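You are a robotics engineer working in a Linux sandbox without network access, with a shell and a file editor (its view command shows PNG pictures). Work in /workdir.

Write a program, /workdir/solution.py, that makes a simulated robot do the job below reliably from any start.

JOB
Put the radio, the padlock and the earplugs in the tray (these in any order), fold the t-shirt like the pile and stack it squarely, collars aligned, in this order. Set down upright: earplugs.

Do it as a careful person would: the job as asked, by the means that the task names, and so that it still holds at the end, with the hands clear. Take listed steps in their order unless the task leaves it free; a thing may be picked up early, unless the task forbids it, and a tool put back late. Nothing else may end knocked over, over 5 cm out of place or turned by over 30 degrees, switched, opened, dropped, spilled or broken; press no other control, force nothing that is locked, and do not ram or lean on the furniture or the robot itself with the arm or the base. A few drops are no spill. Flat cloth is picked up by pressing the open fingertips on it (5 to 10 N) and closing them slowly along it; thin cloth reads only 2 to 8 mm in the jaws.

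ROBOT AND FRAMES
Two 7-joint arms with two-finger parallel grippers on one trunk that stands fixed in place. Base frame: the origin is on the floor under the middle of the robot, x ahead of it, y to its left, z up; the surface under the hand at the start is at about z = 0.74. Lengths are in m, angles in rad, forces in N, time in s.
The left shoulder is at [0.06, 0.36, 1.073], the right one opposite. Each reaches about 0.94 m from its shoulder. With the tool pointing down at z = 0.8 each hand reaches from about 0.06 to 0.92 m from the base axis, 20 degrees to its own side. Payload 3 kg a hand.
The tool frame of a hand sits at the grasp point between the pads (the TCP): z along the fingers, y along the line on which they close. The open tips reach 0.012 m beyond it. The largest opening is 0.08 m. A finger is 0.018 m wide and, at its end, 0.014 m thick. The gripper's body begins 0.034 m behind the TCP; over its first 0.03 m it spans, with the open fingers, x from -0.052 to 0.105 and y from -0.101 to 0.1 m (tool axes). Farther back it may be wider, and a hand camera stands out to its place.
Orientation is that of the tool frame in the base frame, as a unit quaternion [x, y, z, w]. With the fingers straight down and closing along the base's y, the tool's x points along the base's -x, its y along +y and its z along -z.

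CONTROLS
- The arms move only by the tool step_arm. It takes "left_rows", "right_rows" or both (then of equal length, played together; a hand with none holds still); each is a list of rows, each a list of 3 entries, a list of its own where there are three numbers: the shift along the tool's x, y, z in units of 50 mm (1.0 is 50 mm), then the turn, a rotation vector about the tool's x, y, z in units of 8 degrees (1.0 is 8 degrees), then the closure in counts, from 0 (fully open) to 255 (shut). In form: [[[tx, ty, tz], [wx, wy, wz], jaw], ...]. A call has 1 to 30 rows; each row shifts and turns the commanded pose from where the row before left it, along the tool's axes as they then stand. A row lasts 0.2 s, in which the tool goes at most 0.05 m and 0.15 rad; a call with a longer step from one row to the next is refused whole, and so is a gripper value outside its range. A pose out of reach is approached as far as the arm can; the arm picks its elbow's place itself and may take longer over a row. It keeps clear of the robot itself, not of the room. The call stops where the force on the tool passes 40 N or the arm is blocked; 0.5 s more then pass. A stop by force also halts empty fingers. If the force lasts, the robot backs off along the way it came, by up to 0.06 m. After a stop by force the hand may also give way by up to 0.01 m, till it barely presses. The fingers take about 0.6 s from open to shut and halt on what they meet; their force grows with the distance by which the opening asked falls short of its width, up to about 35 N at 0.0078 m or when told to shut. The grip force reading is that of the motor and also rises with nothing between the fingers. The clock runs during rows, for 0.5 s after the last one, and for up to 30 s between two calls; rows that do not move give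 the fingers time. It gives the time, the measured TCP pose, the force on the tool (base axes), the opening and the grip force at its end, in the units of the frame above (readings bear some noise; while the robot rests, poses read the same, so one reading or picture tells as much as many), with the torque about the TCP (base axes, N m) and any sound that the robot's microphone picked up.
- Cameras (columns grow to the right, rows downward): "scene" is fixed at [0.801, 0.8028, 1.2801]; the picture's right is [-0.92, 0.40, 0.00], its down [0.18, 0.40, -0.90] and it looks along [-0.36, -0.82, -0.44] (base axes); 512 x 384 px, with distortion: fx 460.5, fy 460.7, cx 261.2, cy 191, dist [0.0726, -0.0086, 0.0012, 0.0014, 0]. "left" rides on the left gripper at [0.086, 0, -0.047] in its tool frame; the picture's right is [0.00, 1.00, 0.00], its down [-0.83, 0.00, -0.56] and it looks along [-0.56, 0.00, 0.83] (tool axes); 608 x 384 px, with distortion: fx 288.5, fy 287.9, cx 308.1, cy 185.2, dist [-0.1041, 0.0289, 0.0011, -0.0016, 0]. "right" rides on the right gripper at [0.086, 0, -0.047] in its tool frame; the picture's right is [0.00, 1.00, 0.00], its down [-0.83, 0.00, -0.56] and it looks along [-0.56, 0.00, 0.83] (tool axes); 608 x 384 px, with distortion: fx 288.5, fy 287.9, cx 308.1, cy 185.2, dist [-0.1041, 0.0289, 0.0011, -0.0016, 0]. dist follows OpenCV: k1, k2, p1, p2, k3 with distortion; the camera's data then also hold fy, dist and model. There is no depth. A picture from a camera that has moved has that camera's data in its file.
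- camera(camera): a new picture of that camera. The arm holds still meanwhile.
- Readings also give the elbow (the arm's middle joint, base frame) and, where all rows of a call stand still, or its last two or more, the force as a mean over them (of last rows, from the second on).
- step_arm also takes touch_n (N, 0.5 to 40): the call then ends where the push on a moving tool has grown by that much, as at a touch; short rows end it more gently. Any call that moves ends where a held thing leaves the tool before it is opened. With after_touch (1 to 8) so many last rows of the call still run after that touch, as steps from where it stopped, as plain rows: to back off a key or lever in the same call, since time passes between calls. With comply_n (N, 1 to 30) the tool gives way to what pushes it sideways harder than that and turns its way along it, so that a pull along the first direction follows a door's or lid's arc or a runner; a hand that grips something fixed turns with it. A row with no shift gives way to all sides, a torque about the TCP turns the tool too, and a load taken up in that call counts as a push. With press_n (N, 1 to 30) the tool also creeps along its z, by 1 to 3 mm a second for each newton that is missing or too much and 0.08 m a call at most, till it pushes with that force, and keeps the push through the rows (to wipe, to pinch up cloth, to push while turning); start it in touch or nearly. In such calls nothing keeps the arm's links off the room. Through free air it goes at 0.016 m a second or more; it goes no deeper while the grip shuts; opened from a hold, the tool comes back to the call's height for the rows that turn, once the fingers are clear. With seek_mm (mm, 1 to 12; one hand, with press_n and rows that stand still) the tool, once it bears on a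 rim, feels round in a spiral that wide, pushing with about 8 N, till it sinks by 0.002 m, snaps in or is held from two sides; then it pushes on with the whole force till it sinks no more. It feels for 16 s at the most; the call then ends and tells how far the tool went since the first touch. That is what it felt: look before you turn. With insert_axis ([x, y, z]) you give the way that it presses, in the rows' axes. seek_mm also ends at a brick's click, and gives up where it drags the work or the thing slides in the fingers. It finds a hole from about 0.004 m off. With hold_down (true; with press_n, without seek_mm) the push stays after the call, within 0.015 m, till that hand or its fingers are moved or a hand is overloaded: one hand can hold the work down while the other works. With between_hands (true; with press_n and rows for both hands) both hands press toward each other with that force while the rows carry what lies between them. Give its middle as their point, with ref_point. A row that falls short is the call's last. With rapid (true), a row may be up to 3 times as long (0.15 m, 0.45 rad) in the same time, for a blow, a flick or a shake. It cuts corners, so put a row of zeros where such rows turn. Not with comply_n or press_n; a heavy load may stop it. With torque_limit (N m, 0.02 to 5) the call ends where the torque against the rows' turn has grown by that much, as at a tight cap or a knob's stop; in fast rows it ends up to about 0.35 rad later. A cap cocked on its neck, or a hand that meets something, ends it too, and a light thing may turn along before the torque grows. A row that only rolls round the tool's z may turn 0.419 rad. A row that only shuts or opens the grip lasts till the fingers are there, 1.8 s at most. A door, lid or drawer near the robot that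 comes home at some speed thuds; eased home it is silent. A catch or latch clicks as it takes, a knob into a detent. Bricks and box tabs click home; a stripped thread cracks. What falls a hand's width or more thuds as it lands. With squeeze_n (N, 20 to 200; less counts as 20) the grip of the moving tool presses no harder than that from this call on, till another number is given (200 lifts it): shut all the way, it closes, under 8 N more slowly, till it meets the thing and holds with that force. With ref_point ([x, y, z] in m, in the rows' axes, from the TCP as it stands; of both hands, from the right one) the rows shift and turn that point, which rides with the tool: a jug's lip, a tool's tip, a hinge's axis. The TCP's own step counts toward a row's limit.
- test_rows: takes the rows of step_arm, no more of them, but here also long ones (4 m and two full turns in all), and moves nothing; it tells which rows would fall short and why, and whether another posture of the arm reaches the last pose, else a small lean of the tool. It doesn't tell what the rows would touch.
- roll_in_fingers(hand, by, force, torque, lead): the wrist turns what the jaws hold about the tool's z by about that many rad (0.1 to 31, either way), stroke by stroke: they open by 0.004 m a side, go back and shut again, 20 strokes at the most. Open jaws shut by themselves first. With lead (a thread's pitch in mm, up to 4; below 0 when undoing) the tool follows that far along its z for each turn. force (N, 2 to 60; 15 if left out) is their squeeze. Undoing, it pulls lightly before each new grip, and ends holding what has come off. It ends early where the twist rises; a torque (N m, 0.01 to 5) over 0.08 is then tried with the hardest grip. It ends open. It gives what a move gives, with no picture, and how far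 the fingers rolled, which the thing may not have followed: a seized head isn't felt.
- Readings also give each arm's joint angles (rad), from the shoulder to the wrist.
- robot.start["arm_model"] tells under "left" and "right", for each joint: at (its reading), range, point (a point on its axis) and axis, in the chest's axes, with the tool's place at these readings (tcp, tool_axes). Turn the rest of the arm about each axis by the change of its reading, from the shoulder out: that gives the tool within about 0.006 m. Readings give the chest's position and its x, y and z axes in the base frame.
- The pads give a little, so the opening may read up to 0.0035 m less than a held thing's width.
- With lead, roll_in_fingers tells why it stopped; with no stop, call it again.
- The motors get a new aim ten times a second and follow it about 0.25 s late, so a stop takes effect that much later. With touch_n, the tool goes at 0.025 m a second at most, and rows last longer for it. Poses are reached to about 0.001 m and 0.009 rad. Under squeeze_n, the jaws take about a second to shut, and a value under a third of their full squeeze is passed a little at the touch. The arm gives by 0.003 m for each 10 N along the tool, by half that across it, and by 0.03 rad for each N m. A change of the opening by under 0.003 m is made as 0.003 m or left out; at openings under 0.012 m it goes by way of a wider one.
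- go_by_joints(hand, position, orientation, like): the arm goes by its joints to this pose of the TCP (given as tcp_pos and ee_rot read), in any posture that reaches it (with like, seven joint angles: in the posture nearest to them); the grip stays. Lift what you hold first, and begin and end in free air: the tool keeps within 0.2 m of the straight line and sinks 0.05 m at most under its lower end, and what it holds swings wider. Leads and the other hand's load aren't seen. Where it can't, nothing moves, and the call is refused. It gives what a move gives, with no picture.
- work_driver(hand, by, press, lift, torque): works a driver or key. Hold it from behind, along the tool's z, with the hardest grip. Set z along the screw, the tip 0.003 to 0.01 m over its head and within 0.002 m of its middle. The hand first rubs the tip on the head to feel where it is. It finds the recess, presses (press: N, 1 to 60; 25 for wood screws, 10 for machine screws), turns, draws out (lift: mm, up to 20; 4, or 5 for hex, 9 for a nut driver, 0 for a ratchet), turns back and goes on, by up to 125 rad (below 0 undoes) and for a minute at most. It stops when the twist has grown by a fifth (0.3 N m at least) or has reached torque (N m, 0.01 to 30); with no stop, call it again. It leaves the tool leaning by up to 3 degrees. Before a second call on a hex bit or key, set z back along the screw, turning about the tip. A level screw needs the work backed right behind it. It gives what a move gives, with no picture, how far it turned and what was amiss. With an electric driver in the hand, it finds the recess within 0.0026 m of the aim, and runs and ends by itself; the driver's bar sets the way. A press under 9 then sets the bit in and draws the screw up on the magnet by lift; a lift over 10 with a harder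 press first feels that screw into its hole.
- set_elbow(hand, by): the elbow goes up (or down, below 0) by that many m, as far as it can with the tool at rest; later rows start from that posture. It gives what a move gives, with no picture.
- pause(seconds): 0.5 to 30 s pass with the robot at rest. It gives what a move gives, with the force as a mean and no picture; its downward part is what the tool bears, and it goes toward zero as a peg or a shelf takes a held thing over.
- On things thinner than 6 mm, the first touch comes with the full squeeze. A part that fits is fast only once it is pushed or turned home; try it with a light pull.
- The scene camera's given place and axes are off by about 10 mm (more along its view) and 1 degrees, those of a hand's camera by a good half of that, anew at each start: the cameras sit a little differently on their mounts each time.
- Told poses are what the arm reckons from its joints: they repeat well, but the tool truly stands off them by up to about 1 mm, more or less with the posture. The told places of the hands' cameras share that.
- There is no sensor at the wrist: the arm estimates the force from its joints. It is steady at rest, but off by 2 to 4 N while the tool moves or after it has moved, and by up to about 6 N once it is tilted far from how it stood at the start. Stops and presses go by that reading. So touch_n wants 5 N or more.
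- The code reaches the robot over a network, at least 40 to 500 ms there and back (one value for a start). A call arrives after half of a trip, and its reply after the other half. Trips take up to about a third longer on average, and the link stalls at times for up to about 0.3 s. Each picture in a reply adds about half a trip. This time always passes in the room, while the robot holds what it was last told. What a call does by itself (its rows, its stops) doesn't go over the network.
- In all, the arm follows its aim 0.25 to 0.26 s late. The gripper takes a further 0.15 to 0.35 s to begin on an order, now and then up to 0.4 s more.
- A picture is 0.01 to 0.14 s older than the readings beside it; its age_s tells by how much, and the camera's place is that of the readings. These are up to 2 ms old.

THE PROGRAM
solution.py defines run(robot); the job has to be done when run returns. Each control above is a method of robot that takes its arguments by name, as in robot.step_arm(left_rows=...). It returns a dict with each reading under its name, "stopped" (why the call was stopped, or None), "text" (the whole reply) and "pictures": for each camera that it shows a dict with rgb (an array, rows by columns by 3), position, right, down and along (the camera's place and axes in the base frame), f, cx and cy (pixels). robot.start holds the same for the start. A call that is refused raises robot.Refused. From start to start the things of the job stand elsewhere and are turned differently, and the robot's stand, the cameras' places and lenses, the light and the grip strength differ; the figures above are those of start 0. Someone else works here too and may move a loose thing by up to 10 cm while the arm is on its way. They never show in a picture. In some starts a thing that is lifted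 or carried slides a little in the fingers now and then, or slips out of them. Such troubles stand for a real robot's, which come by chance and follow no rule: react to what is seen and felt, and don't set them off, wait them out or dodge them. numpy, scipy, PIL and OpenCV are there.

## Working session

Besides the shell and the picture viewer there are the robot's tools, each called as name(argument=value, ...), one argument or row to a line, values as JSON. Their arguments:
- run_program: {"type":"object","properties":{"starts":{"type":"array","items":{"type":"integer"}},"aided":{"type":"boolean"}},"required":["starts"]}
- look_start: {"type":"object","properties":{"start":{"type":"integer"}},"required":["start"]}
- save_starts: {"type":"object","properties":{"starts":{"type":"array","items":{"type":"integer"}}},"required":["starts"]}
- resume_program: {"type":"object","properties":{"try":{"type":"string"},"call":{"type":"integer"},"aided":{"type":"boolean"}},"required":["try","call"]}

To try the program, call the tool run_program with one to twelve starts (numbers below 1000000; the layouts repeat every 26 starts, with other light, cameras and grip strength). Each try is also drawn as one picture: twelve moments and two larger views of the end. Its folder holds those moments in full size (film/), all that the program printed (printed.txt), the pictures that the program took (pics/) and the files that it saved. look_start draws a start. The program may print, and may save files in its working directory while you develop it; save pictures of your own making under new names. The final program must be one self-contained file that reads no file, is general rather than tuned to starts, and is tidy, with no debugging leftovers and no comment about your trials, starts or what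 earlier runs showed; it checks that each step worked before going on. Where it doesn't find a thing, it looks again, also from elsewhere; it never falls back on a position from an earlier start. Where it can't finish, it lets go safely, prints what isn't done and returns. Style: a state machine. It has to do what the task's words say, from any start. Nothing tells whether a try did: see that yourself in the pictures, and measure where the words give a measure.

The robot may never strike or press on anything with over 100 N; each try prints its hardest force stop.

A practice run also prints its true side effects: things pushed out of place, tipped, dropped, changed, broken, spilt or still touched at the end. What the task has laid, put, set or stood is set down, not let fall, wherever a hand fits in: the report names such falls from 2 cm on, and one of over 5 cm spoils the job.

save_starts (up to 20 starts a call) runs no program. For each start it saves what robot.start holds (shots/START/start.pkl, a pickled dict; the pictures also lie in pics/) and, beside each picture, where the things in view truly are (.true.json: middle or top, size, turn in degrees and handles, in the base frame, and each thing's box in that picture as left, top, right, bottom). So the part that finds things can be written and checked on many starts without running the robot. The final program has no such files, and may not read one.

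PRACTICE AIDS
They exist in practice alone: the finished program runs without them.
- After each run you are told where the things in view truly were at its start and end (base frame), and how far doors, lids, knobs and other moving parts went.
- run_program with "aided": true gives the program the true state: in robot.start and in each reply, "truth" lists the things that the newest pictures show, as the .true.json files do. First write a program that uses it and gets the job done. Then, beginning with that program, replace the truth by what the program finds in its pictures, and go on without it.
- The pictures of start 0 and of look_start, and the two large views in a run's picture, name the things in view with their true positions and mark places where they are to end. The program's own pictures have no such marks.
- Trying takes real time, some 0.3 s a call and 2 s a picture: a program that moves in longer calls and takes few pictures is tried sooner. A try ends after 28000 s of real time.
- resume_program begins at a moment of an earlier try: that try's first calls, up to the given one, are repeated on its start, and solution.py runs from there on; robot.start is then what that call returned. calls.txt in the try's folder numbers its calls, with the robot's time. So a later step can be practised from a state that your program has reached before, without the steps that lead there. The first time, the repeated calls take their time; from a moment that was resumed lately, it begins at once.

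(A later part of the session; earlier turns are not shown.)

```bash
cd /workdir && cat dev/x4.py dev/x5.py dev/x6.py dev/dbg.py
```

```text
# ---- cloth experiment
def T(s, tag=""):
    t = s.body.robot.truth.get("blue t-shirt")
    if t:
        K = np.array(t["own_corners"] + [t["neck"]])
        log("   SHIRT", tag, np.c_[s.table.deep(K), s.table.across(K), K[:, 2] - TABLE_Z].round(3).tolist(), "open", t["lies_open"], "top", t["top_z"], "c", t["centre"][:2], "PILE", [(x["centre"][:2], x["yaw"]) for k, x in sorted(s.body.robot.truth.items()) if k.startswith("folded")])
def scene(s):
    pic = s.body.robot.camera(camera="scene")["pictures"]["scene"]
    SHOTS.append(dict(state=s.body.robot.state, n=s.body.robot.n, hand="scene", png=cv2.imencode(".png", np.ascontiguousarray(pic["rgb"]))[1], truth=dict(s.body.robot.truth)))
    with open("shots.pkl", "ab") as f: pickle.dump(SHOTS[-1], f)
def middle(s, half):
    low, high = s.table.across(s.tray.corners).max(), s.table.across(s.pile.corners).min()
    half = min(half, (high - low) / 2)
    return float(np.clip(0.0, low + half, high - half)), half
def front(s): return max(0.0, 0.36 - s.table.edge)
def see(s, views, height=0.004):
    return Shirt(views, s.table, s.table.place(0.28, s.middle(1)[0]), [s.tray, s.pile], height)
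def overview(s, tag):
    b = s.body
    b.travel({h: [raised(b.pose(h), max(0.13, b.pose(h)[2] - TABLE_Z))] for h in HANDS})
    y = s.middle(0.3)[0]
    b.travel({h: [pose(s.table.place(s.front() + 0.2, y + SIDE[h] * 0.17), 0.42, s.table.yaw, -0.3)] for h in HANDS}, speed=0.4, spin=1.6, opening=0.08)
    sh = s.see([b.look(h) for h in HANDS])
    T(s, tag)
    return sh
def near_yaw(s, h, xy, yaw, period=2*math.pi, want=None):
    ys = s.body.arms[h].yaws(xy, yaw, period)
    want = s.body.pose(h)[3] if want is None else want
    return min(ys, key=lambda y: abs(y - want)) if ys else yaw
def pinch(s, grips, opening, press=7):
    """grips: hand -> (pose where the fingers meet, unit vector to the finger that does the moving, or zero)"""
    b = s.body
    P = {h: p + np.r_[o * opening / 2, 0, 0, 0, 0] for h, (p, o) in grips.items()}
    b.travel({h: [raised(p, 0.13), raised(p, 0.06)] for h, p in P.items()}, speed=0.35, spin=1.6, opening=opening)
    for attempt in range(2):
        b.move({h: [raised(p, 0.02)] for h, p in P.items()}, speed=0.15, opening=opening)
        rows, n = {}, 4
        for h, (p, o) in grips.items():
            sh = b.axes(h).T @ np.r_[-o * opening / 2, 0] / 0.05 / n + (0.004, 0, 0)
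            rows[h + "_rows"] = ([[[0, 0, 0], [0, 0, 0], b.jaws[h]]] * 4 + [[sh.tolist(), [0, 0, 0], b.counts(opening * (1 - (i + 1) / n))] for i in range(n)]
                                 + [[[-0.004, 0, 0], [0, 0, 0], 255]] * 3)
            b.jaws[h] = 255
        b.reply = b.robot.step_arm(**rows, press_n=press)
        P = {h: p for h, p in P.items() if not 0.0005 < b.gap(h) < 0.02}
        grips = {h: grips[h] for h in P}
        if not P: return
        b.move({h: [raised(p, 0.04)] for h, p in P.items()}, opening=opening)
    raise Trouble("no pinch")
def carry(s, paths, **k):
    if not s.body.move(paths, **k): log("CARRY FELL SHORT")
def release(s, hands, opening=0.03, rise=0.004):
    b = s.body
    b.play({h: [b.pose(h) + (0, 0, rise * i / 3, 0, 0, 0) for i in (1, 2, 3)] for h in hands}, {h: [b.counts(opening)] * 3 for h in hands})
def both(s, deep, across, half, height, pitch=0.0):
    return {h: pose(s.table.place(s.front() + deep, across + SIDE[h] * half), height, s.table.yaw - SIDE[h] * QUARTER, pitch) for h in HANDS}
def way(*ps): return {h: [p[h] for p in ps] for h in HANDS}
def stretch(s, deep, y, most, height):
    s.body.move(way(s.both(deep, y, most, height)), touch_n=5, speed=0.1)
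    span = s.table.across(s.body.pose("left")) - s.table.across(s.body.pose("right"))
    log("span", span)
    return span / 2
def read_shirt(s):
    b = s.body; u, v, Y = s.table.inward, s.table.left, s.table.yaw
    log("edge", s.table.edge, "middle", s.middle(1))
    s.park("left")
    sh = s.see([s.overlook(s.heap.centre, 0.3, ["right"])], 0.006)
    T(s, "heap")
    A, d = max(sh.tips(), key=lambda t: t[0] @ (v - 0.5 * u)); A = A + 0.02 * d
    c = s.table.place(min(s.table.deep(sh.centre), max(0.24, 0.62 - s.table.edge)), max(s.table.across(sh.centre), -0.03 if s.table.edge < 0.42 else 0.01))
    log("tip", A, d, "centre", sh.centre, c)
    s.pinch({"right": (pose(A, 0.017, angle_of(d)), 0 * d)}, 0.03)
    s.carry({"right": [pose(A, 0.06, angle_of(d)), pose(A + c - sh.centre, 0.06, angle_of(d)), pose(c - 0.2 * u + 0.03 * v, 0.07, Y), pose(c - 0.18 * u - 0.14 * v, 0.07, Y + 0.8), pose(c - 0.1 * u - 0.27 * v, 0.08, Y + QUARTER)]}, spin=1.0)
    s.heap = None
    return "second"
def second(s):
    b = s.body; u, v, Y = s.table.inward, s.table.left, s.table.yaw
    here = b.pose("right")[:2]
    b.travel({"left": [pose(here + 0.12 * u + 0.27 * v, 0.22, Y - QUARTER, -0.15)]}, speed=0.4, spin=1.5, opening=0.08)
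    B, d = max(s.see([b.look("left")], 0.006).tips(), key=lambda t: t[0] @ (u + 0.7 * v))
    T(s, "towed"); log("tip", B, d)
    s.pinch({"left": (pose(B + 0.011 * d, 0.017, s.near_yaw("left", B, angle_of(d), math.pi, Y - QUARTER)), 0 * d)}, 0.028)
    y, room = s.middle(0.29)
    s.carry(way(s.both(0.14, y, 0.17, 0.25), s.both(0.05, y, 0.225, 0.43)), spin=1.0, speed=0.3)
    half = s.stretch(0.05, y, 0.3, 0.43) - 0.008
    s.carry(way(s.both(0.05, y, half, 0.32), s.both(0.12, y, half, 0.22), s.both(0.35, y, min(half, room - 0.03), 0.05)), speed=0.25)
    s.release(HANDS)
    return "hem"
def hem(s):
    b = s.body; u, v, Y = s.table.inward, s.table.left, s.table.yaw
    box = s.overview("laid").body(u, 0.12)
    if box is None or not 0.15 < box.half[1] < 0.19: return "finish"
    log("box", box.centre, box.half * 2, box.angle)
    s.pinch({h: (pose(box.point(0.036 - box.half[0], SIDE[h] * (box.half[1] - 0.024)), 0.017, box.angle - SIDE[h] * QUARTER), -box.along) for h in HANDS}, 0.028)
    y = s.middle(0.25)[0]
    s.carry(way(s.both(0.12, y, 0.135, 0.15), s.both(0.2, y, 0.14, 0.5)), speed=0.3)
    half = s.stretch(0.2, y, 0.19, 0.5) - 0.005
    far = min(0.52, 0.925 - s.table.edge - s.front())
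    if far < 0.5:
        s.carry(way(s.both(far, y, half, 0.48), s.both(far - 0.03, y, half, 0.38), s.both(far - 0.13, y, half, 0.29)), speed=0.55, spin=2.0)
    else:
        s.carry(way(s.both(far, y, half, 0.49)), spin=1.0)
        s.carry(way(s.both(far, y, half, 0.44), s.both(far - 0.12, y, half, 0.31)), spin=1.0)
    s.carry(way(s.both(0.1, y, half, 0.05), s.both(0.05, y, half, 0.022)), spin=1.0)
    s.release(HANDS)
    return "sides"
def arc(start, end, yaw, pitch=0.0, land=0.024, count=7, lift=0.8):
    r = np.linalg.norm(end - start) / 2
    return [pose(start + (end - start) * (1 - math.cos(t)) / 2, 0.016 + lift * r * math.sin(t) + (land - 0.016) * t / math.pi, yaw, pitch) for t in np.linspace(0, math.pi, count)[1:]]
def sides(s):
    b = s.body
    sh = s.overview("flat"); box = sh.body(s.table.inward, 0.24)
    if box is None or not 0.15 < box.half[1] < 0.19 or box.half[0] < 0.21: return "finish"
    log("box", box.centre, box.half * 2, box.angle, "area", sh.area)
    s.flat = box; s.turn_ = "left"
    return "fold_sides"
def fold_sides(s):
    b = s.body; box = s.flat
    sh = s.overview("before " + s.turn_)
    loc = box.local(sh.outline) + (box.half[0], 0)
    grips, paths = {}, {}
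    for h in HANDS:
        sg = SIDE[h]; out = sg * left_of(box.along)
        if h == s.turn_:
            a, l = max(loc[loc[:, 0] > 0.27], key=lambda p: sg * p[1] + 0.3 * p[0]); l = sg * l - 0.028; a -= 0.005
            W, yaw = 0.103, box.angle - sg * (math.pi + 0.25)
        else:
            a, l = max(loc[loc[:, 0] < 0.15], key=lambda p: sg * p[1] - p[0]); l = sg * l - 0.024; a += 0.018
            W, yaw = 0.09, box.angle
        log("fold", h, a, l)
        p, q = (box.point(a - box.half[0], sg * x) for x in (l, 2 * W - l))
        grips[h], paths[h] = (pose(p, 0.017, yaw), out), arc(p, q, yaw)
    s.pinch(grips, 0.026)
    s.carry(paths, speed=0.12)
    scene(s)
    s.release(HANDS)
    if s.turn_ == "left":
        s.turn_ = "right"; return "fold_sides"
    return "half"
def half(s):
    b = s.body
    sh = s.overview("strip"); box = sh.body(s.table.inward, 0.36)
    if box is None or box.half[1] > 0.135: return "finish"
    log("box", box.centre, box.half * 2, box.angle, "area", sh.area)
    n = box.along; L = 2 * box.half[0]
    A = {h: box.point(0.036 - box.half[0], SIDE[h] * 0.062) for h in HANDS}
    yaw = {h: box.angle - SIDE[h] * QUARTER for h in HANDS}
    s.pinch({h: (pose(A[h], 0.017, yaw[h], 0.18), -n) for h in HANDS}, 0.03)
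    back = max(0.0, box.point(box.half[0], 0) @ s.table.inward - 0.77)
    s.carry({h: [pose(A[h] - 0.01 * n, 0.03, yaw[h], 0.18), pose(A[h] - back * n, 0.03, yaw[h], 0.18)] + arc(A[h] - back * n, A[h] + (L - 0.072 - back) * n, yaw[h], 0.18, 0.032, 9, 0.7) for h in HANDS}, speed=0.17)
    scene(s)
    s.release(HANDS)
    return "stack"
def stack(s):
    b = s.body
    sh = s.overview("half"); box = sh.body(s.table.inward, 0.19)
    if box is None: return "finish"
    log("box", box.centre, box.half * 2, box.angle, "area", sh.area)
    s.park("right")
    n = box.along; L = 2 * box.half[0]; y = box.angle - QUARTER
    F = box.point(-box.half[0], 0)
    s.pinch({"left": (pose(F + 0.04 * n, 0.017, y), -n)}, 0.048, press=8)
    free = L - 0.04
    s.carry({"left": [pose(F + 0.05 * n, 0.08, y), pose(F + 0.15 * n, free + 0.09, y)]}, speed=0.15)
    scene(s); T(s, "lifted")
    p = s.pile; y2 = p.angle + QUARTER
    far = p.point(0.125, 0)
    s.carry({"left": [pose(far, free + 0.09, y2)]}, speed=0.15, spin=0.9)
    scene(s); T(s, "over pile")
    s.carry({"left": [pose(far, free + 0.055, y2), pose(far - 0.05 * p.along, free + 0.0, y2), pose(far - (free + 0.005) * p.along, 0.068, y2, 0, -0.3)]}, speed=0.1)
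    scene(s)
    s.release(["left"], 0.045)
    h = b.pose("left")
    b.move({"left": [h + np.r_[-0.02 * p.along, 0.05, 0, 0, 0], raised(h, 0.2)]}, speed=0.12)
    b.look("left"); scene(s)
    s.overlook(p.centre, 0.33, ["left"]); T(s, "end"); log(b.robot.truth.get("blue t-shirt"))
    return "finish"
for f in (middle, front, see, overview, near_yaw, pinch, carry, release, both, stretch, read_shirt, second, hem, sides, fold_sides, half, stack): setattr(Job, f.__name__, f)

def watch(s, tag):
    s.body.look("right"); T(s, tag)
def packet(s, views, centre, height=0.02, solids=None):
    sh = Shirt(views, s.table, centre, [s.tray, s.pile] if solids is None else solids, height)
    box = box_around(sh.grid, sh.mask, 0.03)
    e, w = sh.printed()
    log("packet", box.centre, box.half * 2, box.angle, e, w)
    if e is not None:
        way = e - (w if w is not None else box.centre)
        q = round(wrap(angle_of(way) - box.angle) / QUARTER)
        box = Solid(box.centre, wrap(box.angle + q * QUARTER), np.roll(box.half, q), 0.03)
    return sh, box
def half(s):
    b = s.body
    sh = s.overview("strip"); box = sh.body(s.table.inward, 0.36)
    n = box.along; L = 2 * box.half[0]
    A = {h: box.point(box.half[0] - 0.055, SIDE[h] * 0.078) for h in HANDS}
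    yaw = {h: box.angle - SIDE[h] * QUARTER for h in HANDS}
    s.pinch({h: (pose(A[h], 0.017, yaw[h], 0.15), n) for h in HANDS}, 0.03)
    A = {h: box.point(box.half[0] - 0.055, SIDE[h] * 0.082) for h in HANDS}
    s.carry({h: arc(A[h], A[h] - (L - 0.055 - 0.02) * n, yaw[h], 0.15, 0.035, 9, 0.75) for h in HANDS}, speed=0.17)
    scene(s); T(s, "down")
    s.release(HANDS)
    return "stack"
def slide(s, h, start, path, force=4, opening=0.08):
    b = s.body
    b.travel({h: [raised(start, 0.13), raised(start, 0.06)]}, speed=0.35, spin=1.6, opening=opening)
    b.move({h: [raised(start, 0.022)]}, speed=0.15)
    here = b.pose(h)
    steps = b.sample({h: [raised(p, here[2] - TABLE_Z) for p in path]}, 0.025, 0.14)[h]
    b.play({h: [here] * 3 + steps}, {h: [b.jaws[h]] * (3 + len(steps))}, press_n=force)
    b.move({h: [raised(b.pose(h), 0.13)]})
def stack(s):
    b = s.body; u, v, Y = s.table.inward, s.table.left, s.table.yaw
    sh = s.overview("half")
    log("truth", b.robot.truth["blue t-shirt"])
    b.travel({"right": [pose(s.table.place(0.08, -0.17), 0.36, Y + 0.9, 0.0)]}, speed=0.4, spin=1.5)
    sh, box = s.packet([b.look("right")], sh.centre)
    p = s.pile
    turn_ = wrap(p.angle - box.angle + math.pi) - math.pi
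    if turn_ > 0: turn_ -= 2 * math.pi
    y0 = 0.6
    s.slide("left", pose(box.centre, 0, y0), [pose(box.centre, 0, y0 + turn_)])
    b.travel({"left": [pose(box.centre + (0, 0.05), 0.3, -1.5, -0.2)]}, speed=0.4, spin=1.5)
    sh, box = s.packet([b.look("left"), b.look("right")], box.centre); T(s, "turned")
    goal = Solid(p.point(-0.2, -0.225), p.angle, box.half, 0)
    s.slide("left", pose(box.point(0, 0.04), 0, box.angle - QUARTER), [pose(goal.point(0, 0.04), 0, goal.angle - QUARTER)])
    b.travel({"left": [pose(goal.centre + (0.03, 0.08), 0.3, -1.5, -0.2)]}, speed=0.4, spin=1.5)
    sh, box = s.packet([b.look("left")], goal.centre); T(s, "slid")
    d = heading(box.angle + 0.78)
    C = sh.outline[np.argmax(sh.outline @ d)]
    y = s.near_yaw("left", C, angle_of(d) + QUARTER, math.pi, Y - 0.8)
    S = C - 0.035 * d
    s.pinch({"left": (pose(S, 0.017, y), d)}, 0.04, press=8)
    G = p.point(*box.local(S))
    b.travel({"right": [pose(s.table.place(0.15, -0.05), 0.36, Y + 1.1, 0.1)]}, speed=0.4, spin=1.5)
    for i, (f, h) in enumerate(((0.05, 0.07), (0.4, 0.085), (0.7, 0.08), (1.0, 0.072))):
        s.carry({"left": [pose(S + f * (G - S), h, y)]}, speed=0.1)
        if i: watch(s, f)
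    s.release(["left"], 0.04)
    h = b.pose("left")
    b.move({"left": [raised(h, 0.2)]}, speed=0.12)
    s.overlook(p.centre, 0.33, ["left"]); T(s, "end"); log(b.robot.truth.get("blue t-shirt"))
    return "finish"
for f in (half, stack, slide, packet): setattr(Job, f.__name__, f)

def drag(s):
    b = s.body; u, v, Y = s.table.inward, s.table.left, s.table.yaw; p = s.pile
    sh, box = s.packet([b.look("left")], p.point(-0.2, -0.225)); T(s, "slid")
    d = heading(box.angle + 0.78)
    C = sh.outline[np.argmax(sh.outline @ d)]
    y = s.near_yaw("left", C, angle_of(d) + QUARTER, math.pi, Y - 0.8)
    S = C - 0.035 * d
    b.travel({"right": [pose(s.table.place(0.15, -0.05), 0.36, Y + 1.1, 0.1)]}, speed=0.4, spin=1.5)
    s.pinch({"left": (pose(S, 0.017, y), d)}, 0.04, press=8)
    G = p.point(*box.local(S)) + 0.02 * d
    for leg in LEGS:
        s.carry({"left": [pose(S + f * (G - S), h, y) for f, h in leg[1:]]}, speed=leg[0])
        watch(s, leg[-1])
    s.release(["left"], 0.04)
    h = b.pose("left")
    b.move({"left": [raised(h, 0.2)]}, speed=0.2)
    s.overlook(p.centre, 0.33, ["left"]); T(s, "end"); log(b.robot.truth.get("blue t-shirt"))
    return "finish"
Job.drag = drag
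LEGS = [(0.15, (0.05, 0.08), (0.4, 0.15)), (0.15, (0.65, 0.18)), (0.15, (0.83, 0.18)), (0.15, (0.93, 0.13), (1.0, 0.072))]


# ======================================================= development only
import pickle, os, traceback
LOG = open("log.txt", "w")
T0 = time.time()
SHOTS = []
np.set_printoptions(precision=3, suppress=True, linewidth=200)
def log(*a):
    print(*a, file=LOG, flush=True)
class Spy:
    def __init__(s, r, n=0):
        s.r = r; s.start = r.start; s.Refused = r.Refused; s.n = n; s.truth = {}; s.state = ""
    def __getattr__(s, name):
        f = getattr(s.r, name)
        def call(**k):
            s.n += 1
            res = f(**k)
            for t in res.get("truth") or []: s.truth[t["name"] + (" low" if t["name"].startswith("folded") and t["centre"][2] < 0.76 else "")] = t
            if name != "camera":
                rows = [v for kk, v in k.items() if kk.endswith("_rows")]
                opts = {kk: v for kk, v in k.items() if not kk.endswith("_rows") and kk not in ("position", "like", "orientation")}
                log(f"  #{s.n} [{res['clock']:.1f}|{time.time()-T0:.0f}] {name[:4]} n={len(rows[0]) if rows else ''} {opts or ''}", *[
                    f"{h[0]}:{np.round(res[h+'_tcp_pos'],3)} g{res[h+'_finger_gap']*1000:.1f} F{np.round(res[h+'_contact_force'],0)}" for h in HANDS if h + "_rows" in k or not rows],
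                    (res["stopped"] or "")[:70])
            return res
        return call
_view = Body.view
def view_(s, picture, hand):
    v = _view(s, picture, hand)
    ok, png = cv2.imencode(".png", v.rgb)
    pic = {k: x for k, x in picture.items() if k != "rgb"}
    SHOTS.append(dict(state=s.robot.state, n=s.robot.n, hand=hand, pic=pic, png=png, gap=s.gap(hand), clear=np.packbits(v.clear), mount=s.mounts[hand], truth=dict(s.robot.truth)))
    with open("shots.pkl", "ab") as f: pickle.dump(SHOTS[-1], f)
    log(f"  #{s.robot.n} look {hand} shot {len(SHOTS)-1}")
    return v
Body.view = view_
def plain(o):
    if isinstance(o, Counter): return o
    if isinstance(o, dict): return {k: plain(v) for k, v in o.items() if k not in ("robot", "pictures")}
    if isinstance(o, (list, tuple)): return type(o)(plain(v) for v in o)
    if type(o).__name__ == "Kind": return {"__kind__": o.name}
    if type(o).__name__ == "View": return None
    if hasattr(o, "__dict__") and type(o).__name__ in globals(): return {"__class__": type(o).__name__, **plain(o.__dict__)}
    return o
def unplain(o):
    if isinstance(o, Counter): return o
    if isinstance(o, dict):
        if "__kind__" in o: return [k for k in ITEMS if k.name == o["__kind__"]][0]
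        d = {k: unplain(v) for k, v in o.items() if k != "__class__"}
        if "__class__" in o:
            x = object.__new__(globals()[o["__class__"]]); x.__dict__.update(d); return x
        return d
    if isinstance(o, (list, tuple)): return type(o)(unplain(v) for v in o)
    return o
_step = Job.step
def step_(s, state):
    spy = s.body.robot
    spy.state = state
    log(f"STATE {state} after #{spy.n} cpu {time.process_time():.1f}")
    import zlib
    with open(f"state_{spy.n}.pkl", "wb") as f: f.write(zlib.compress(pickle.dumps((state, plain(s))), 1))
    if state in STOP_AT: return "finish"
    return _step(s, state)
Job.step = step_
_rec = Job.recover
def rec_(s, state, trouble):
    log("TROUBLE", state, trouble, "line", traceback.extract_tb(trouble.__traceback__)[1].lineno)
    return _rec(s, state, trouble)
Job.recover = rec_
STOP_AT = ()
RESUME = None
def run(robot):
    if RESUME and "arm_model" not in robot.start or RESUME and robot.start["clock"] > 0:
        import zlib
        path, n, first = RESUME[:3]
        state, data = pickle.loads(zlib.decompress(open(f"/workdir/runs/{path}/state_{n}.pkl", "rb").read()))
        job = unplain(data); job.body.robot = Spy(robot, RESUME[3] if len(RESUME) > 3 else n)
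        if len(RESUME) > 3:
            job.body.reply = robot.start; job.body.jaws = {h: 255 if job.body.gap(h) < 0.01 else job.body.counts(job.body.gap(h)) for h in HANDS}
        job.run(first or state)
    else:
        Job(Spy(robot)).run()
```

```bash
cd /workdir && cat tmp/L.py tmp/S.py tmp/M.py tmp/lg.sh tmp/k1.py tmp/v4.py tmp/fake.py; ls runs
```

```text
import glob,pickle,sys,os
sys.path.insert(0,'/workdir/tmp')
from mont import mont
exec(''.join(open(f).read() for f in sorted(glob.glob('/workdir/src/*.py'))))
np.set_printoptions(precision=3,suppress=True,linewidth=170)
TR=pickle.load(open('/workdir/tmp/truth.pkl','rb'))
def toprgb(v,g,h=0.0,gain=1.0):
    p=v.project(np.dstack([g.xy,np.full(g.shape,TABLE_Z+h)])).astype(np.float32)
    m=cv2.remap(v.rgb,p,None,cv2.INTER_LINEAR)[...,::-1]
    return cv2.convertScaleAbs(np.ascontiguousarray(m[::-1,::-1]),alpha=gain)
def px(g,xy):
    c=g.cell(np.asarray(xy)[...,:2]);return np.stack([g.shape[1]-1-c[...,1],g.shape[0]-1-c[...,0]],-1).round().astype(np.int32)
def dot(im,g,xy,col=(0,0,255),r=3):
    for p in px(g,xy).reshape(-1,2): cv2.circle(im,tuple(map(int,p)),r,col,-1)
def poly(im,g,xy,col=(0,255,255),closed_=True): cv2.polylines(im,[px(g,xy)],closed_,col,1)
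from L import *
import zlib
def shots(run):
    out=[]
    with open(f'/workdir/runs/{run}/shots.pkl','rb') as f:
        while True:
            try: out.append(pickle.load(f))
            except EOFError: break
    return out
def rgb(s): return cv2.imdecode(s['png'],cv2.IMREAD_COLOR)
def view(s):
    v=View(dict(s['pic'],rgb=rgb(s)),s['hand'],s['gap'])
    v.mount(s['mount']); v.clear=np.unpackbits(s['clear'])[:v.clear.size].reshape(v.clear.shape)>0
    return v
def unplain(o):
    if isinstance(o, Counter): return o
    if isinstance(o, dict):
        if "__kind__" in o: return [k for k in ITEMS if k.name == o["__kind__"]][0]
        d = {k: unplain(v) for k, v in o.items() if k != "__class__"}
        if "__class__" in o:
            x = object.__new__(globals()[o["__class__"]]); x.__dict__.update(d); return x
        return d
    if isinstance(o, (list, tuple)): return type(o)(unplain(v) for v in o)
    return o
def job(run,n=None):
    fs=sorted(glob.glob(f'/workdir/runs/{run}/state_*.pkl'),key=lambda f:int(f.split('_')[-1][:-4]))
    f=fs[-1] if n is None else [x for x in fs if int(x.split('_')[-1][:-4])<=n][-1]
    return unplain(pickle.loads(zlib.decompress(open(f,'rb').read()))[1])
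if __name__=='__main__':
    # S.py out cols scale run:idx,idx ...
    ims=[];labs=[]
    for a in sys.argv[4:]:
        r,i=a.split(':');S=shots(r)
        if i[0].isalpha(): i=','.join(str(k) for k,x in enumerate(S) if x['state'] in i.split(',') or x['state']+'/'+x['hand'][0] in i.split(',')) or '9999'
        idx=range(*[int(x) if x else len(S) for x in i.split('..')]) if '..' in i else map(int,i.split(','))
        for k in idx:
            if k<len(S): ims.append(rgb(S[k])[...,::-1].copy());labs.append(f"{r[4:]} {k} #{S[k]['n']} {S[k]['state']} {S[k]['hand'][0]}")
    mont(ims,sys.argv[1],int(sys.argv[2]),float(sys.argv[3]),labs)
def marked(x,scale=1.0,gain=1.6):
    im=cv2.convertScaleAbs(rgb(x)[...,::-1].copy(),alpha=gain);im=cv2.resize(im,None,fx=scale,fy=scale,interpolation=cv2.INTER_CUBIC)
    if x['hand']!='scene':
        t=x['truth']['blue t-shirt'];v=view(x)
        for p,n in zip(v.project(np.array(t['own_corners']+[t['neck']]))*scale,('H1','H2','B','A','N')):
            cv2.circle(im,tuple(map(int,p)),3,(0,0,255),-1);cv2.putText(im,n,(int(p[0])+4,int(p[1])),0,0.5,(0,255,255),1)
    return im
from S import *
# M.py cols scale run:idx,idx ...  (marked with truth)
ims=[];labs=[]
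for a in sys.argv[3:]:
    r,i=a.split(':');S=shots(r)
    if i[0].isalpha(): i=','.join(str(k) for k,x in enumerate(S) if x['state'] in i.split(',') or x['state']+'/'+x['hand'][0] in i.split(',')) or '9999'
    idx=range(*[int(x) if x else len(S) for x in i.split('..')]) if '..' in i else map(int,i.split(','))
    for k in idx:
        if k<len(S):
            x=S[k]
            ims.append(marked(x,1.0,1.4) if 'blue t-shirt' in x['truth'] else cv2.convertScaleAbs(rgb(x)[...,::-1].copy(),alpha=1.4));labs.append(f"{r[4:]} {k} #{x['n']} {x['state']} {x['hand'][0]}")
mont(ims,'tmp/a.png',int(sys.argv[1]),float(sys.argv[2]),labs)
#!/bin/bash
# lg.sh run from-state : compact log
sed -n "/STATE $2/,\$p" runs/$1/log.txt | grep -v " look " | sed -e 's/ step / /; s/{.rapid.: True}/R/; s/the commanded pose.*//; s/  */ /g; s/\. / /g; s/\.\]/]/g' | cut -c1-${3:-190}
from L import *
def apart(a,b): return (np.linalg.norm(a[:,None,:3]-b[None,:,:3],axis=-1)-a[:,None,3]-b[None,:,3]).min()
EDGE={0:.44,4:.44,8:.44,15:.44,18:.49,19:.49,3:.34,16:.34,22:.34,25:.29,12:.24,17:.24}
for n in range(26):
    if n==21: continue
    st=pickle.load(open(f'shots/{n}/start.pkl','rb'));T=TR[n]
    class R: start=st;Refused=KeyError
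    b=Body(R);edge=EDGE.get(n,.39)
    tl=T['tray']['centre'][1]+0.1
    if 'pile_top' not in T: print(n,'no pile');continue
    pc=np.array(T['pile_top']['centre'][:2]);pa=math.radians(T['pile_top']['yaw']+90)
    pr=rectangle(pc,pa,(0.11,0.1))[:,1].min()
    yc=np.clip(0,tl+0.24,pr-0.24)
    M=np.array([max(edge+0.035,0.36),yc]);s=f"{n:2d} edge {edge} pile {pc.round(2)} {math.degrees(pa):4.0f} strip {tl:.2f}..{pr:.2f} yc {yc:.2f}"
    for sg in (1,-1):
        best=[]
        for fh in HANDS:
            nh=OTHER[fh]
            for fy,ny,ft,nt in itertools.product((-SIDE[fh]*math.pi,0),(0,),(0,0.5*SIDE[fh]),(0,0.5*SIDE[nh])):
                B={};lean=0
                for h,y,tw,(d,a) in ((fh,fy,ft,(0.385,0.185)),(nh,ny,nt,(0.02,0.145))):
                    r=a-0.1;arm=b.arms[h];P=[arm.leaned(pose(M+(d,sg*(0.1+r*math.cos(t))),0.016+0.8*r*math.sin(t),y)) for t in np.linspace(0,math.pi,5)]
                    if h==fh: lean=max(np.hypot(p[4],p[5]) for p in P);roll=max(abs(p[5]) for p in P)
                    q=arm.posture(P[0],tw);bs=[]
                    for p in P:
                        r_=None if q is None else arm.advance(q,p)
                        if r_ is None: bs=None;break
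                        q=r_[0];bs.append(r_[1])
                    B[h]=bs
                if None in B.values(): continue
                room=min(b.room(x,()) for h in B for x in B[h])
                best.append((min(apart(x,y) for x,y in zip(*B.values())),lean,fh[0],round(fy,1),ft,nt,room,roll))
        for fh in 'lr':
            c=[x for x in best if x[2]==fh and x[6]>0.0]
            if c:
                x=max(c,key=lambda x:min(x[0],0.06)-0.01*(abs(x[4])+abs(x[5])));s+=f" | {fh} gap {x[0]:.2f} lean {x[1]:.2f} roll {x[7]:.2f} t{x[4]:.1f},{x[5]:.1f}"
            else: s+=f" | {fh} -"
        s+=' ||'
    print(s)
from S import *
ims=[]
for r,st in (('010_start1','sides'),('010_start12','sides'),('010_start18','sides'),('010_start12','half')):
    j=job(r); S=[x for x in shots(r) if x['state']==st and x['hand']!='scene'][:2]
    sh=Shirt([view(x) for x in S],j.table,j.table.place(0.28,0),[j.tray,j.pile])
    box=sh.body(j.table.inward,0.24)
    o=box.point(-box.half[0],0)
    A=np.arange(0.01,0.48,0.02)
    print(r,st,box.half*2); print(A); print(sh.reach(o,left_of(box.along),-A)); print(sh.reach(o,-left_of(box.along),A))
    print('end',sh.reach(o,box.along,np.arange(-0.12,0.121,0.015)))
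    g=Grid.around(box.centre,0.3,0.001)
    pts=np.dstack([g.xy,np.full(g.shape,TABLE_Z+0.004)]); v=view(S[0])
    im=cv2.remap(v.rgb,v.project(pts).astype(np.float32),None,cv2.INTER_CUBIC)[::-1,::-1,::-1]
    ims.append(cv2.convertScaleAbs(im,alpha=1.8))
cv2.imwrite('tmp/a.png',np.vstack([np.hstack(ims[:2]),np.hstack(ims[2:])]))
# kinematic dry run of the item planner on true layouts
from L import *
import time
for n in range(26):
    st=pickle.load(open(f'shots/{n}/start.pkl','rb'));T=TR[n]
    class R: start=st;Refused=KeyError
    J=Job(R);b=J.body
    ty=math.radians(45 if n==21 else 0);u=heading(ty);l=left_of(u)
    tc=np.array(T['tray']['centre'][:2])
    tb=object.__new__(Table);tb.inward=u;tb.left=l;tb.edge=(tc@u-0.3) if n!=15 else 0.44;J.table=tb
    b.walls=[(l,tc@l-0.187),(-u,-tb.edge-0.8)]
    S=lambda t,h,off=0:Solid(np.array(t['centre'][:2])-off*heading(math.radians(t.get('yaw',-90)+90)),math.radians(t.get('yaw',-90)+90),h,t.get('size',[0,0,0.04])[2])
    J.tray=S(T['tray'],(0.108,0.1));J.pile=S(T['pile_top'],(0.11,0.1)) if 'pile_top' in T else None
    if J.pile: J.pile.height=0.042
    J.heap=Solid(T['blue t-shirt']['centre'][:2],-1.0+ty,(0.118,0.083),0.09)
    J.items={k.name:S(T[k.name],k.half,k.tail/2) for k in ITEMS}
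    s=str(n)
    def setp(h,p,q):
        b.reply=dict(b.reply);b.reply[h+'_tcp_pos']=p[:3];b.reply[h+'_ee_rot']=Rotation.from_matrix(tool_axes(p)).as_quat();b.reply[h+'_joint angles']=q
    for k in ITEMS:
        for rep in range(2):
            t0=time.time();w=J.plan(k)
            if w is None: s+=f' | {k.name} NONE';break
            s+=f' | {k.name[:3]} {w.hand[0]} y{w.grasp[3]:.1f} p{w.grasp[4]:.1f},{w.grasp[5]:.1f} t{w.twist} ->{np.round(J.tray.local(k.whole(w.goal).centre),3) if w.floor else np.round(w.goal.centre,2)} y{w.landing()[3]:.1f} {time.time()-t0:.1f}s'
            _,(p,q)=b.foresee(w.hand,[w.grasp]+w.carry(J.solids(k))+[w.landing(),raised(w.landing(),0.12)],(w.above(0.18,b.walls),b.arms[w.hand].posture(w.above(0.18,b.walls),w.twist)),lean=False)
            b.reply=dict(b.reply);b.reply[w.hand+'_tcp_pos']=p[:3];b.reply[w.hand+'_ee_rot']=Rotation.from_matrix(tool_axes(p)).as_quat();b.reply[w.hand+'_joint angles']=q
            s+=' e%.2f'%(b.arms[w.hand].forward(q)[2][3][1]);J.items[k.name]=w.goal
            if w.floor: J.stowed.add(k.name);break
    print(s)
003_start4
004_start0
004_start1
004_start12
004_start15
004_start17
004_start18
004_start19
004_start21
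004_start25
004_start5
004_start6
004_start9
005_start12
005_start16
005_start17
005_start22
005_start25
005_start3
006_start9
007_start0
007_start1
007_start10
007_start11
007_start2
007_start3
007_start4
007_start5
007_start6
007_start7
007_start8
007_start9
008_start1
008_start12
008_start2
008_start22
008_start3
008_start9
009_start1
009_start12
009_start2
009_start22
009_start3
009_start9
010_start1
010_start12
010_start18
010_start2
010_start22
010_start9
011_start12
012_start12
013_start12
```

View /workdir/tmp/a.png

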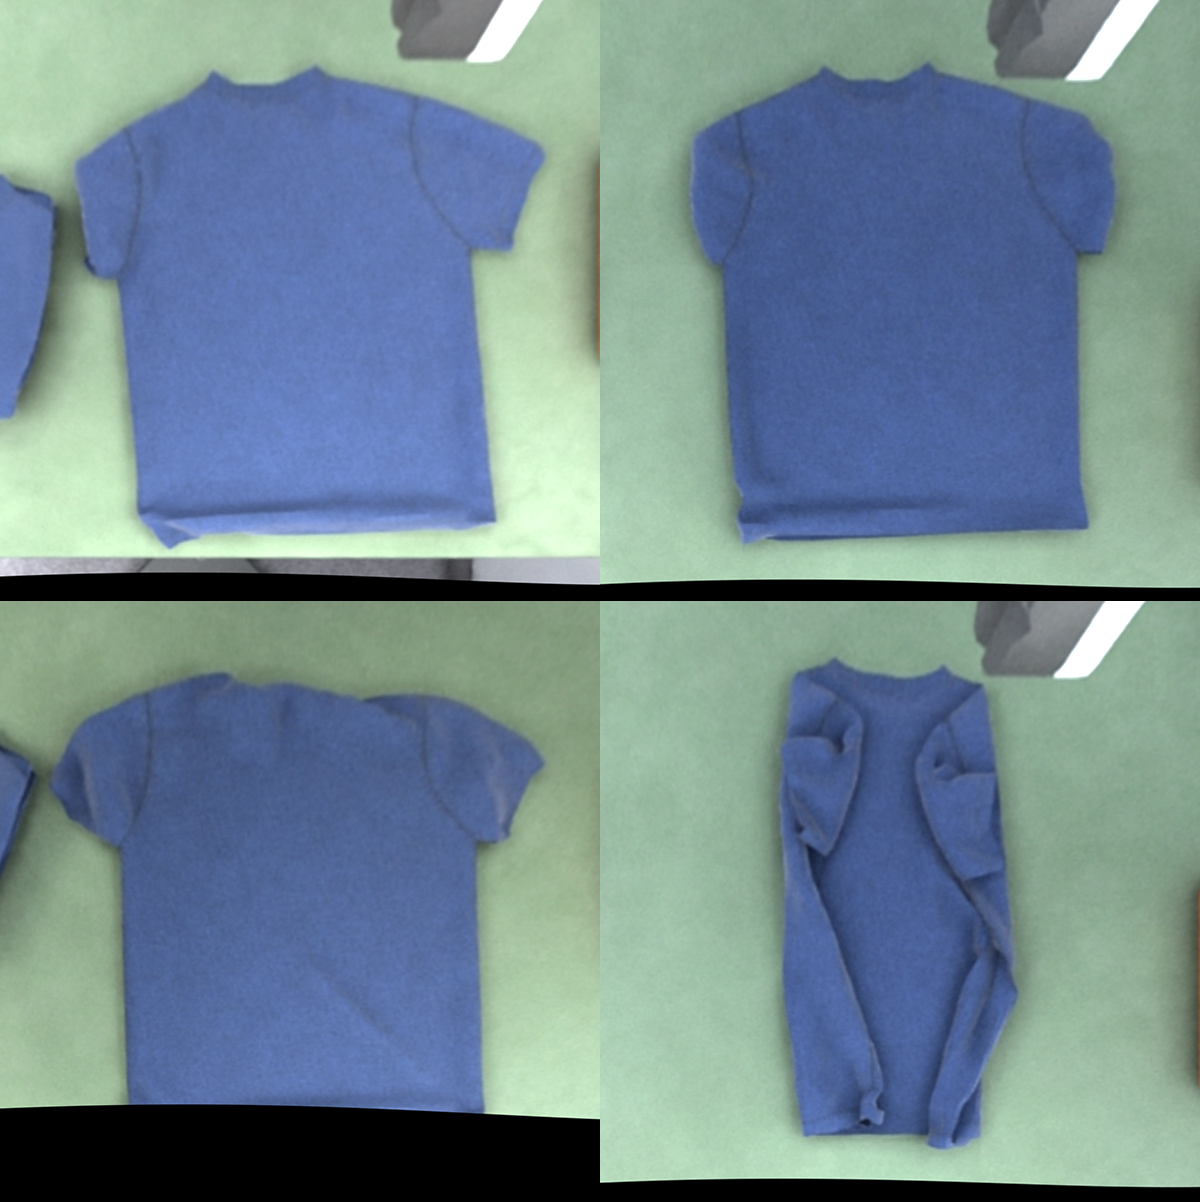

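```bash
cd /workdir && export PYTHONPATH=$PYTHONPATH:tmp && tail -5 runs/013_start12/log.txt | cut -c1-1200; ls runs/013_start12 | head -20; sed -i 's/(0.385,0.185)/(0.34,0.19)/; s/max(edge+0.035,0.36)/min(0.45,max(edge+0.035,0.36))/' tmp/k1.py && python3 tmp/k1.py
```

```text
  #153 [300.8|380] step n=4  l:[0.685 0.53  0.94 ] g39.6 F[ 2.  1. -2.] 
  #154 [305.8|385] go_b n= {'hand': 'left'} l:[0.602 0.454 1.07 ] g39.6 F[-0.  1. -1.] r:[ 0.39  -0.048  1.101] g79.9 F[ 0.  0. -1.] 
  #155 look left shot 5
   SHIRT end [[0.467, 0.503, 0.053], [0.436, 0.41, 0.064], [0.381, 0.343, 0.025], [0.318, 0.492, 0.056], [0.477, 0.454, 0.044]] open 0.28 top 0.822 c [0.596, 0.435] PILE [([0.601, 0.466], -88.0), ([0.61, 0.471], -90.0)]
{'name': 'blue t-shirt', 'centre': [0.596, 0.435, 0.794], 'corners': [[0.493, 0.536, 0.789], [0.507, 0.319, 0.784], [0.726, 0.368, 0.789], [0.697, 0.537, 0.81]], 'top_z': 0.822, 'own_corners': [[0.705, 0.506, 0.793], [0.674, 0.413, 0.804], [0.619, 0.346, 0.765], [0.556, 0.494, 0.796]], 'lies_open': 0.28, 'neck': [0.715, 0.457, 0.784]}
calls.txt
film
film.png
log.txt
pics
printed.txt
shots.pkl
solution.py
state_138.pkl
 0 edge 0.44 pile [0.78 0.33]   18 strip -0.30..0.20 yc -0.04 | l gap -0.03 lean 0.36 roll 0.17 t0.5,0.0 | r - || | l - | r gap 0.01 lean 0.11 roll 0.04 t-0.5,0.0 ||
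 1 edge 0.39 pile [0.65 0.3 ]   -8 strip -0.35..0.19 yc -0.05 | l gap -0.02 lean 0.24 roll 0.12 t0.5,0.0 | r - || | l - | r gap 0.01 lean 0.00 roll 0.00 t-0.5,0.0 ||
 2 edge 0.39 pile [0.69 0.45]  -16 strip -0.30..0.32 yc 0.00 | l gap -0.01 lean 0.09 roll 0.04 t0.0,0.0 | r - || | l - | r gap 0.03 lean 0.09 roll 0.04 t-0.5,0.0 ||
 3 edge 0.34 pile [0.62 0.42]   12 strip -0.30..0.30 yc 0.00 | l gap 0.02 lean 0.00 roll 0.00 t0.5,0.0 | r gap 0.07 lean 0.64 roll 0.41 t0.0,0.0 || | l gap 0.04 lean 0.64 roll 0.41 t0.5,0.0 | r gap 0.06 lean 0.00 roll 0.00 t-0.5,0.0 ||
 4 edge 0.44 pile [0.75 0.44]   26 strip -0.30..0.30 yc 0.00 | l gap -0.03 lean 0.22 roll 0.09 t0.5,0.0 | r - || | l - | r gap 0.03 lean 0.22 roll 0.09 t-0.5,0.0 ||
 5 edge 0.39 pile [0.69 0.53]   16 strip -0.25..0.40 yc 0.00 | l gap -0.01 lean 0.09 roll 0.04 t0.0,0.0 | r - || | l - | r gap 0.03 lean 0.09 roll 0.04 t-0.5,0.0 ||
 6 edge 0.39 pile [0.78 0.41]   25 strip -0.25..0.27 yc 0.00 | l gap -0.01 lean 0.09 roll 0.04 t0.0,0.0 | r - || | l - | r gap 0.03 lean 0.09 roll 0.04 t-0.5,0.0 ||
 7 edge 0.39 pile [0.66 0.43]   15 strip -0.25..0.31 yc 0.00 | l gap -0.01 lean 0.09 roll 0.04 t0.0,0.0 | r - || | l - | r gap 0.03 lean 0.09 roll 0.04 t-0.5,0.0 ||
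 8 edge 0.44 pile [0.75 0.4 ]    0 strip -0.35..0.30 yc 0.00 | l gap -0.03 lean 0.22 roll 0.09 t0.5,0.0 | r - || | l - | r gap 0.03 lean 0.22 roll 0.09 t-0.5,0.0 ||
 9 edge 0.39 pile [0.68 0.22]   -2 strip -0.55..0.12 yc -0.12 | l gap 0.00 lean 0.52 roll 0.29 t0.5,0.0 | r gap 0.07 lean 0.33 roll 0.17 t-0.5,0.0 || | l - | r gap 0.01 lean 0.00 roll 0.00 t-0.5,0.0 ||
10 edge 0.39 pile [0.62 0.47]  -13 strip -0.25..0.35 yc 0.00 | l gap -0.01 lean 0.09 roll 0.04 t0.0,0.0 | r - || | l - | r gap 0.03 lean 0.09 roll 0.04 t-0.5,0.0 ||
11 edge 0.39 pile [0.76 0.39]    7 strip -0.25..0.28 yc 0.00 | l gap -0.01 lean 0.09 roll 0.04 t0.0,0.0 | r - || | l - | r gap 0.03 lean 0.09 roll 0.04 t-0.5,0.0 ||
12 edge 0.24 pile [0.6  0.47]    2 strip -0.30..0.36 yc 0.00 | l gap 0.03 lean 0.00 roll 0.00 t0.5,0.0 | r gap 0.08 lean 0.49 roll 0.32 t0.0,0.0 || | l gap 0.04 lean 0.49 roll 0.32 t0.5,0.0 | r gap 0.07 lean 0.00 roll 0.00 t-0.5,0.0 ||
13 edge 0.39 pile [0.58 0.47]    7 strip -0.25..0.36 yc 0.00 | l gap -0.01 lean 0.09 roll 0.04 t0.0,0.0 | r - || | l - | r gap 0.03 lean 0.09 roll 0.04 t-0.5,0.0 ||
14 no pile
15 edge 0.44 pile [0.77 0.47]    6 strip -0.26..0.36 yc 0.00 | l gap -0.03 lean 0.22 roll 0.09 t0.5,0.0 | r - || | l - | r gap 0.03 lean 0.22 roll 0.09 t-0.5,0.0 ||
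16 no pile
17 edge 0.24 pile [0.54 0.47]    2 strip -0.30..0.37 yc 0.00 | l gap 0.03 lean 0.00 roll 0.00 t0.5,0.0 | r gap 0.08 lean 0.48 roll 0.32 t0.0,0.0 || | l gap 0.04 lean 0.49 roll 0.32 t0.5,0.0 | r gap 0.07 lean 0.00 roll 0.00 t-0.5,0.0 ||
18 edge 0.49 pile [0.82 0.32]  -22 strip -0.40..0.19 yc -0.05 | l gap -0.03 lean 0.39 roll 0.19 t0.5,0.0 | r - || | l - | r gap 0.01 lean 0.09 roll 0.03 t-0.5,0.0 ||
19 edge 0.49 pile [0.85 0.52]   14 strip -0.25..0.39 yc 0.00 | l gap -0.03 lean 0.22 roll 0.09 t0.5,0.0 | r - || | l - | r gap 0.03 lean 0.22 roll 0.09 t-0.5,0.0 ||
20 edge 0.39 pile [0.64 0.31]   -4 strip -0.35..0.20 yc -0.04 | l gap -0.02 lean 0.19 roll 0.09 t0.5,0.0 | r - || | l - | r gap 0.02 lean 0.00 roll 0.00 t-0.5,0.0 ||
22 no pile
23 no pile
24 edge 0.39 pile [0.7  0.41]  -10 strip -0.35..0.29 yc 0.00 | l gap -0.01 lean 0.09 roll 0.04 t0.0,0.0 | r - || | l - | r gap 0.03 lean 0.09 roll 0.04 t-0.5,0.0 ||
25 edge 0.29 pile [0.54 0.31]   13 strip -0.45..0.19 yc -0.05 | l gap 0.02 lean 0.00 roll 0.00 t0.5,0.0 | r gap 0.07 lean 0.23 roll 0.14 t0.0,0.0 || | l - | r gap 0.06 lean 0.00 roll 0.00 t-0.5,0.0 ||
```

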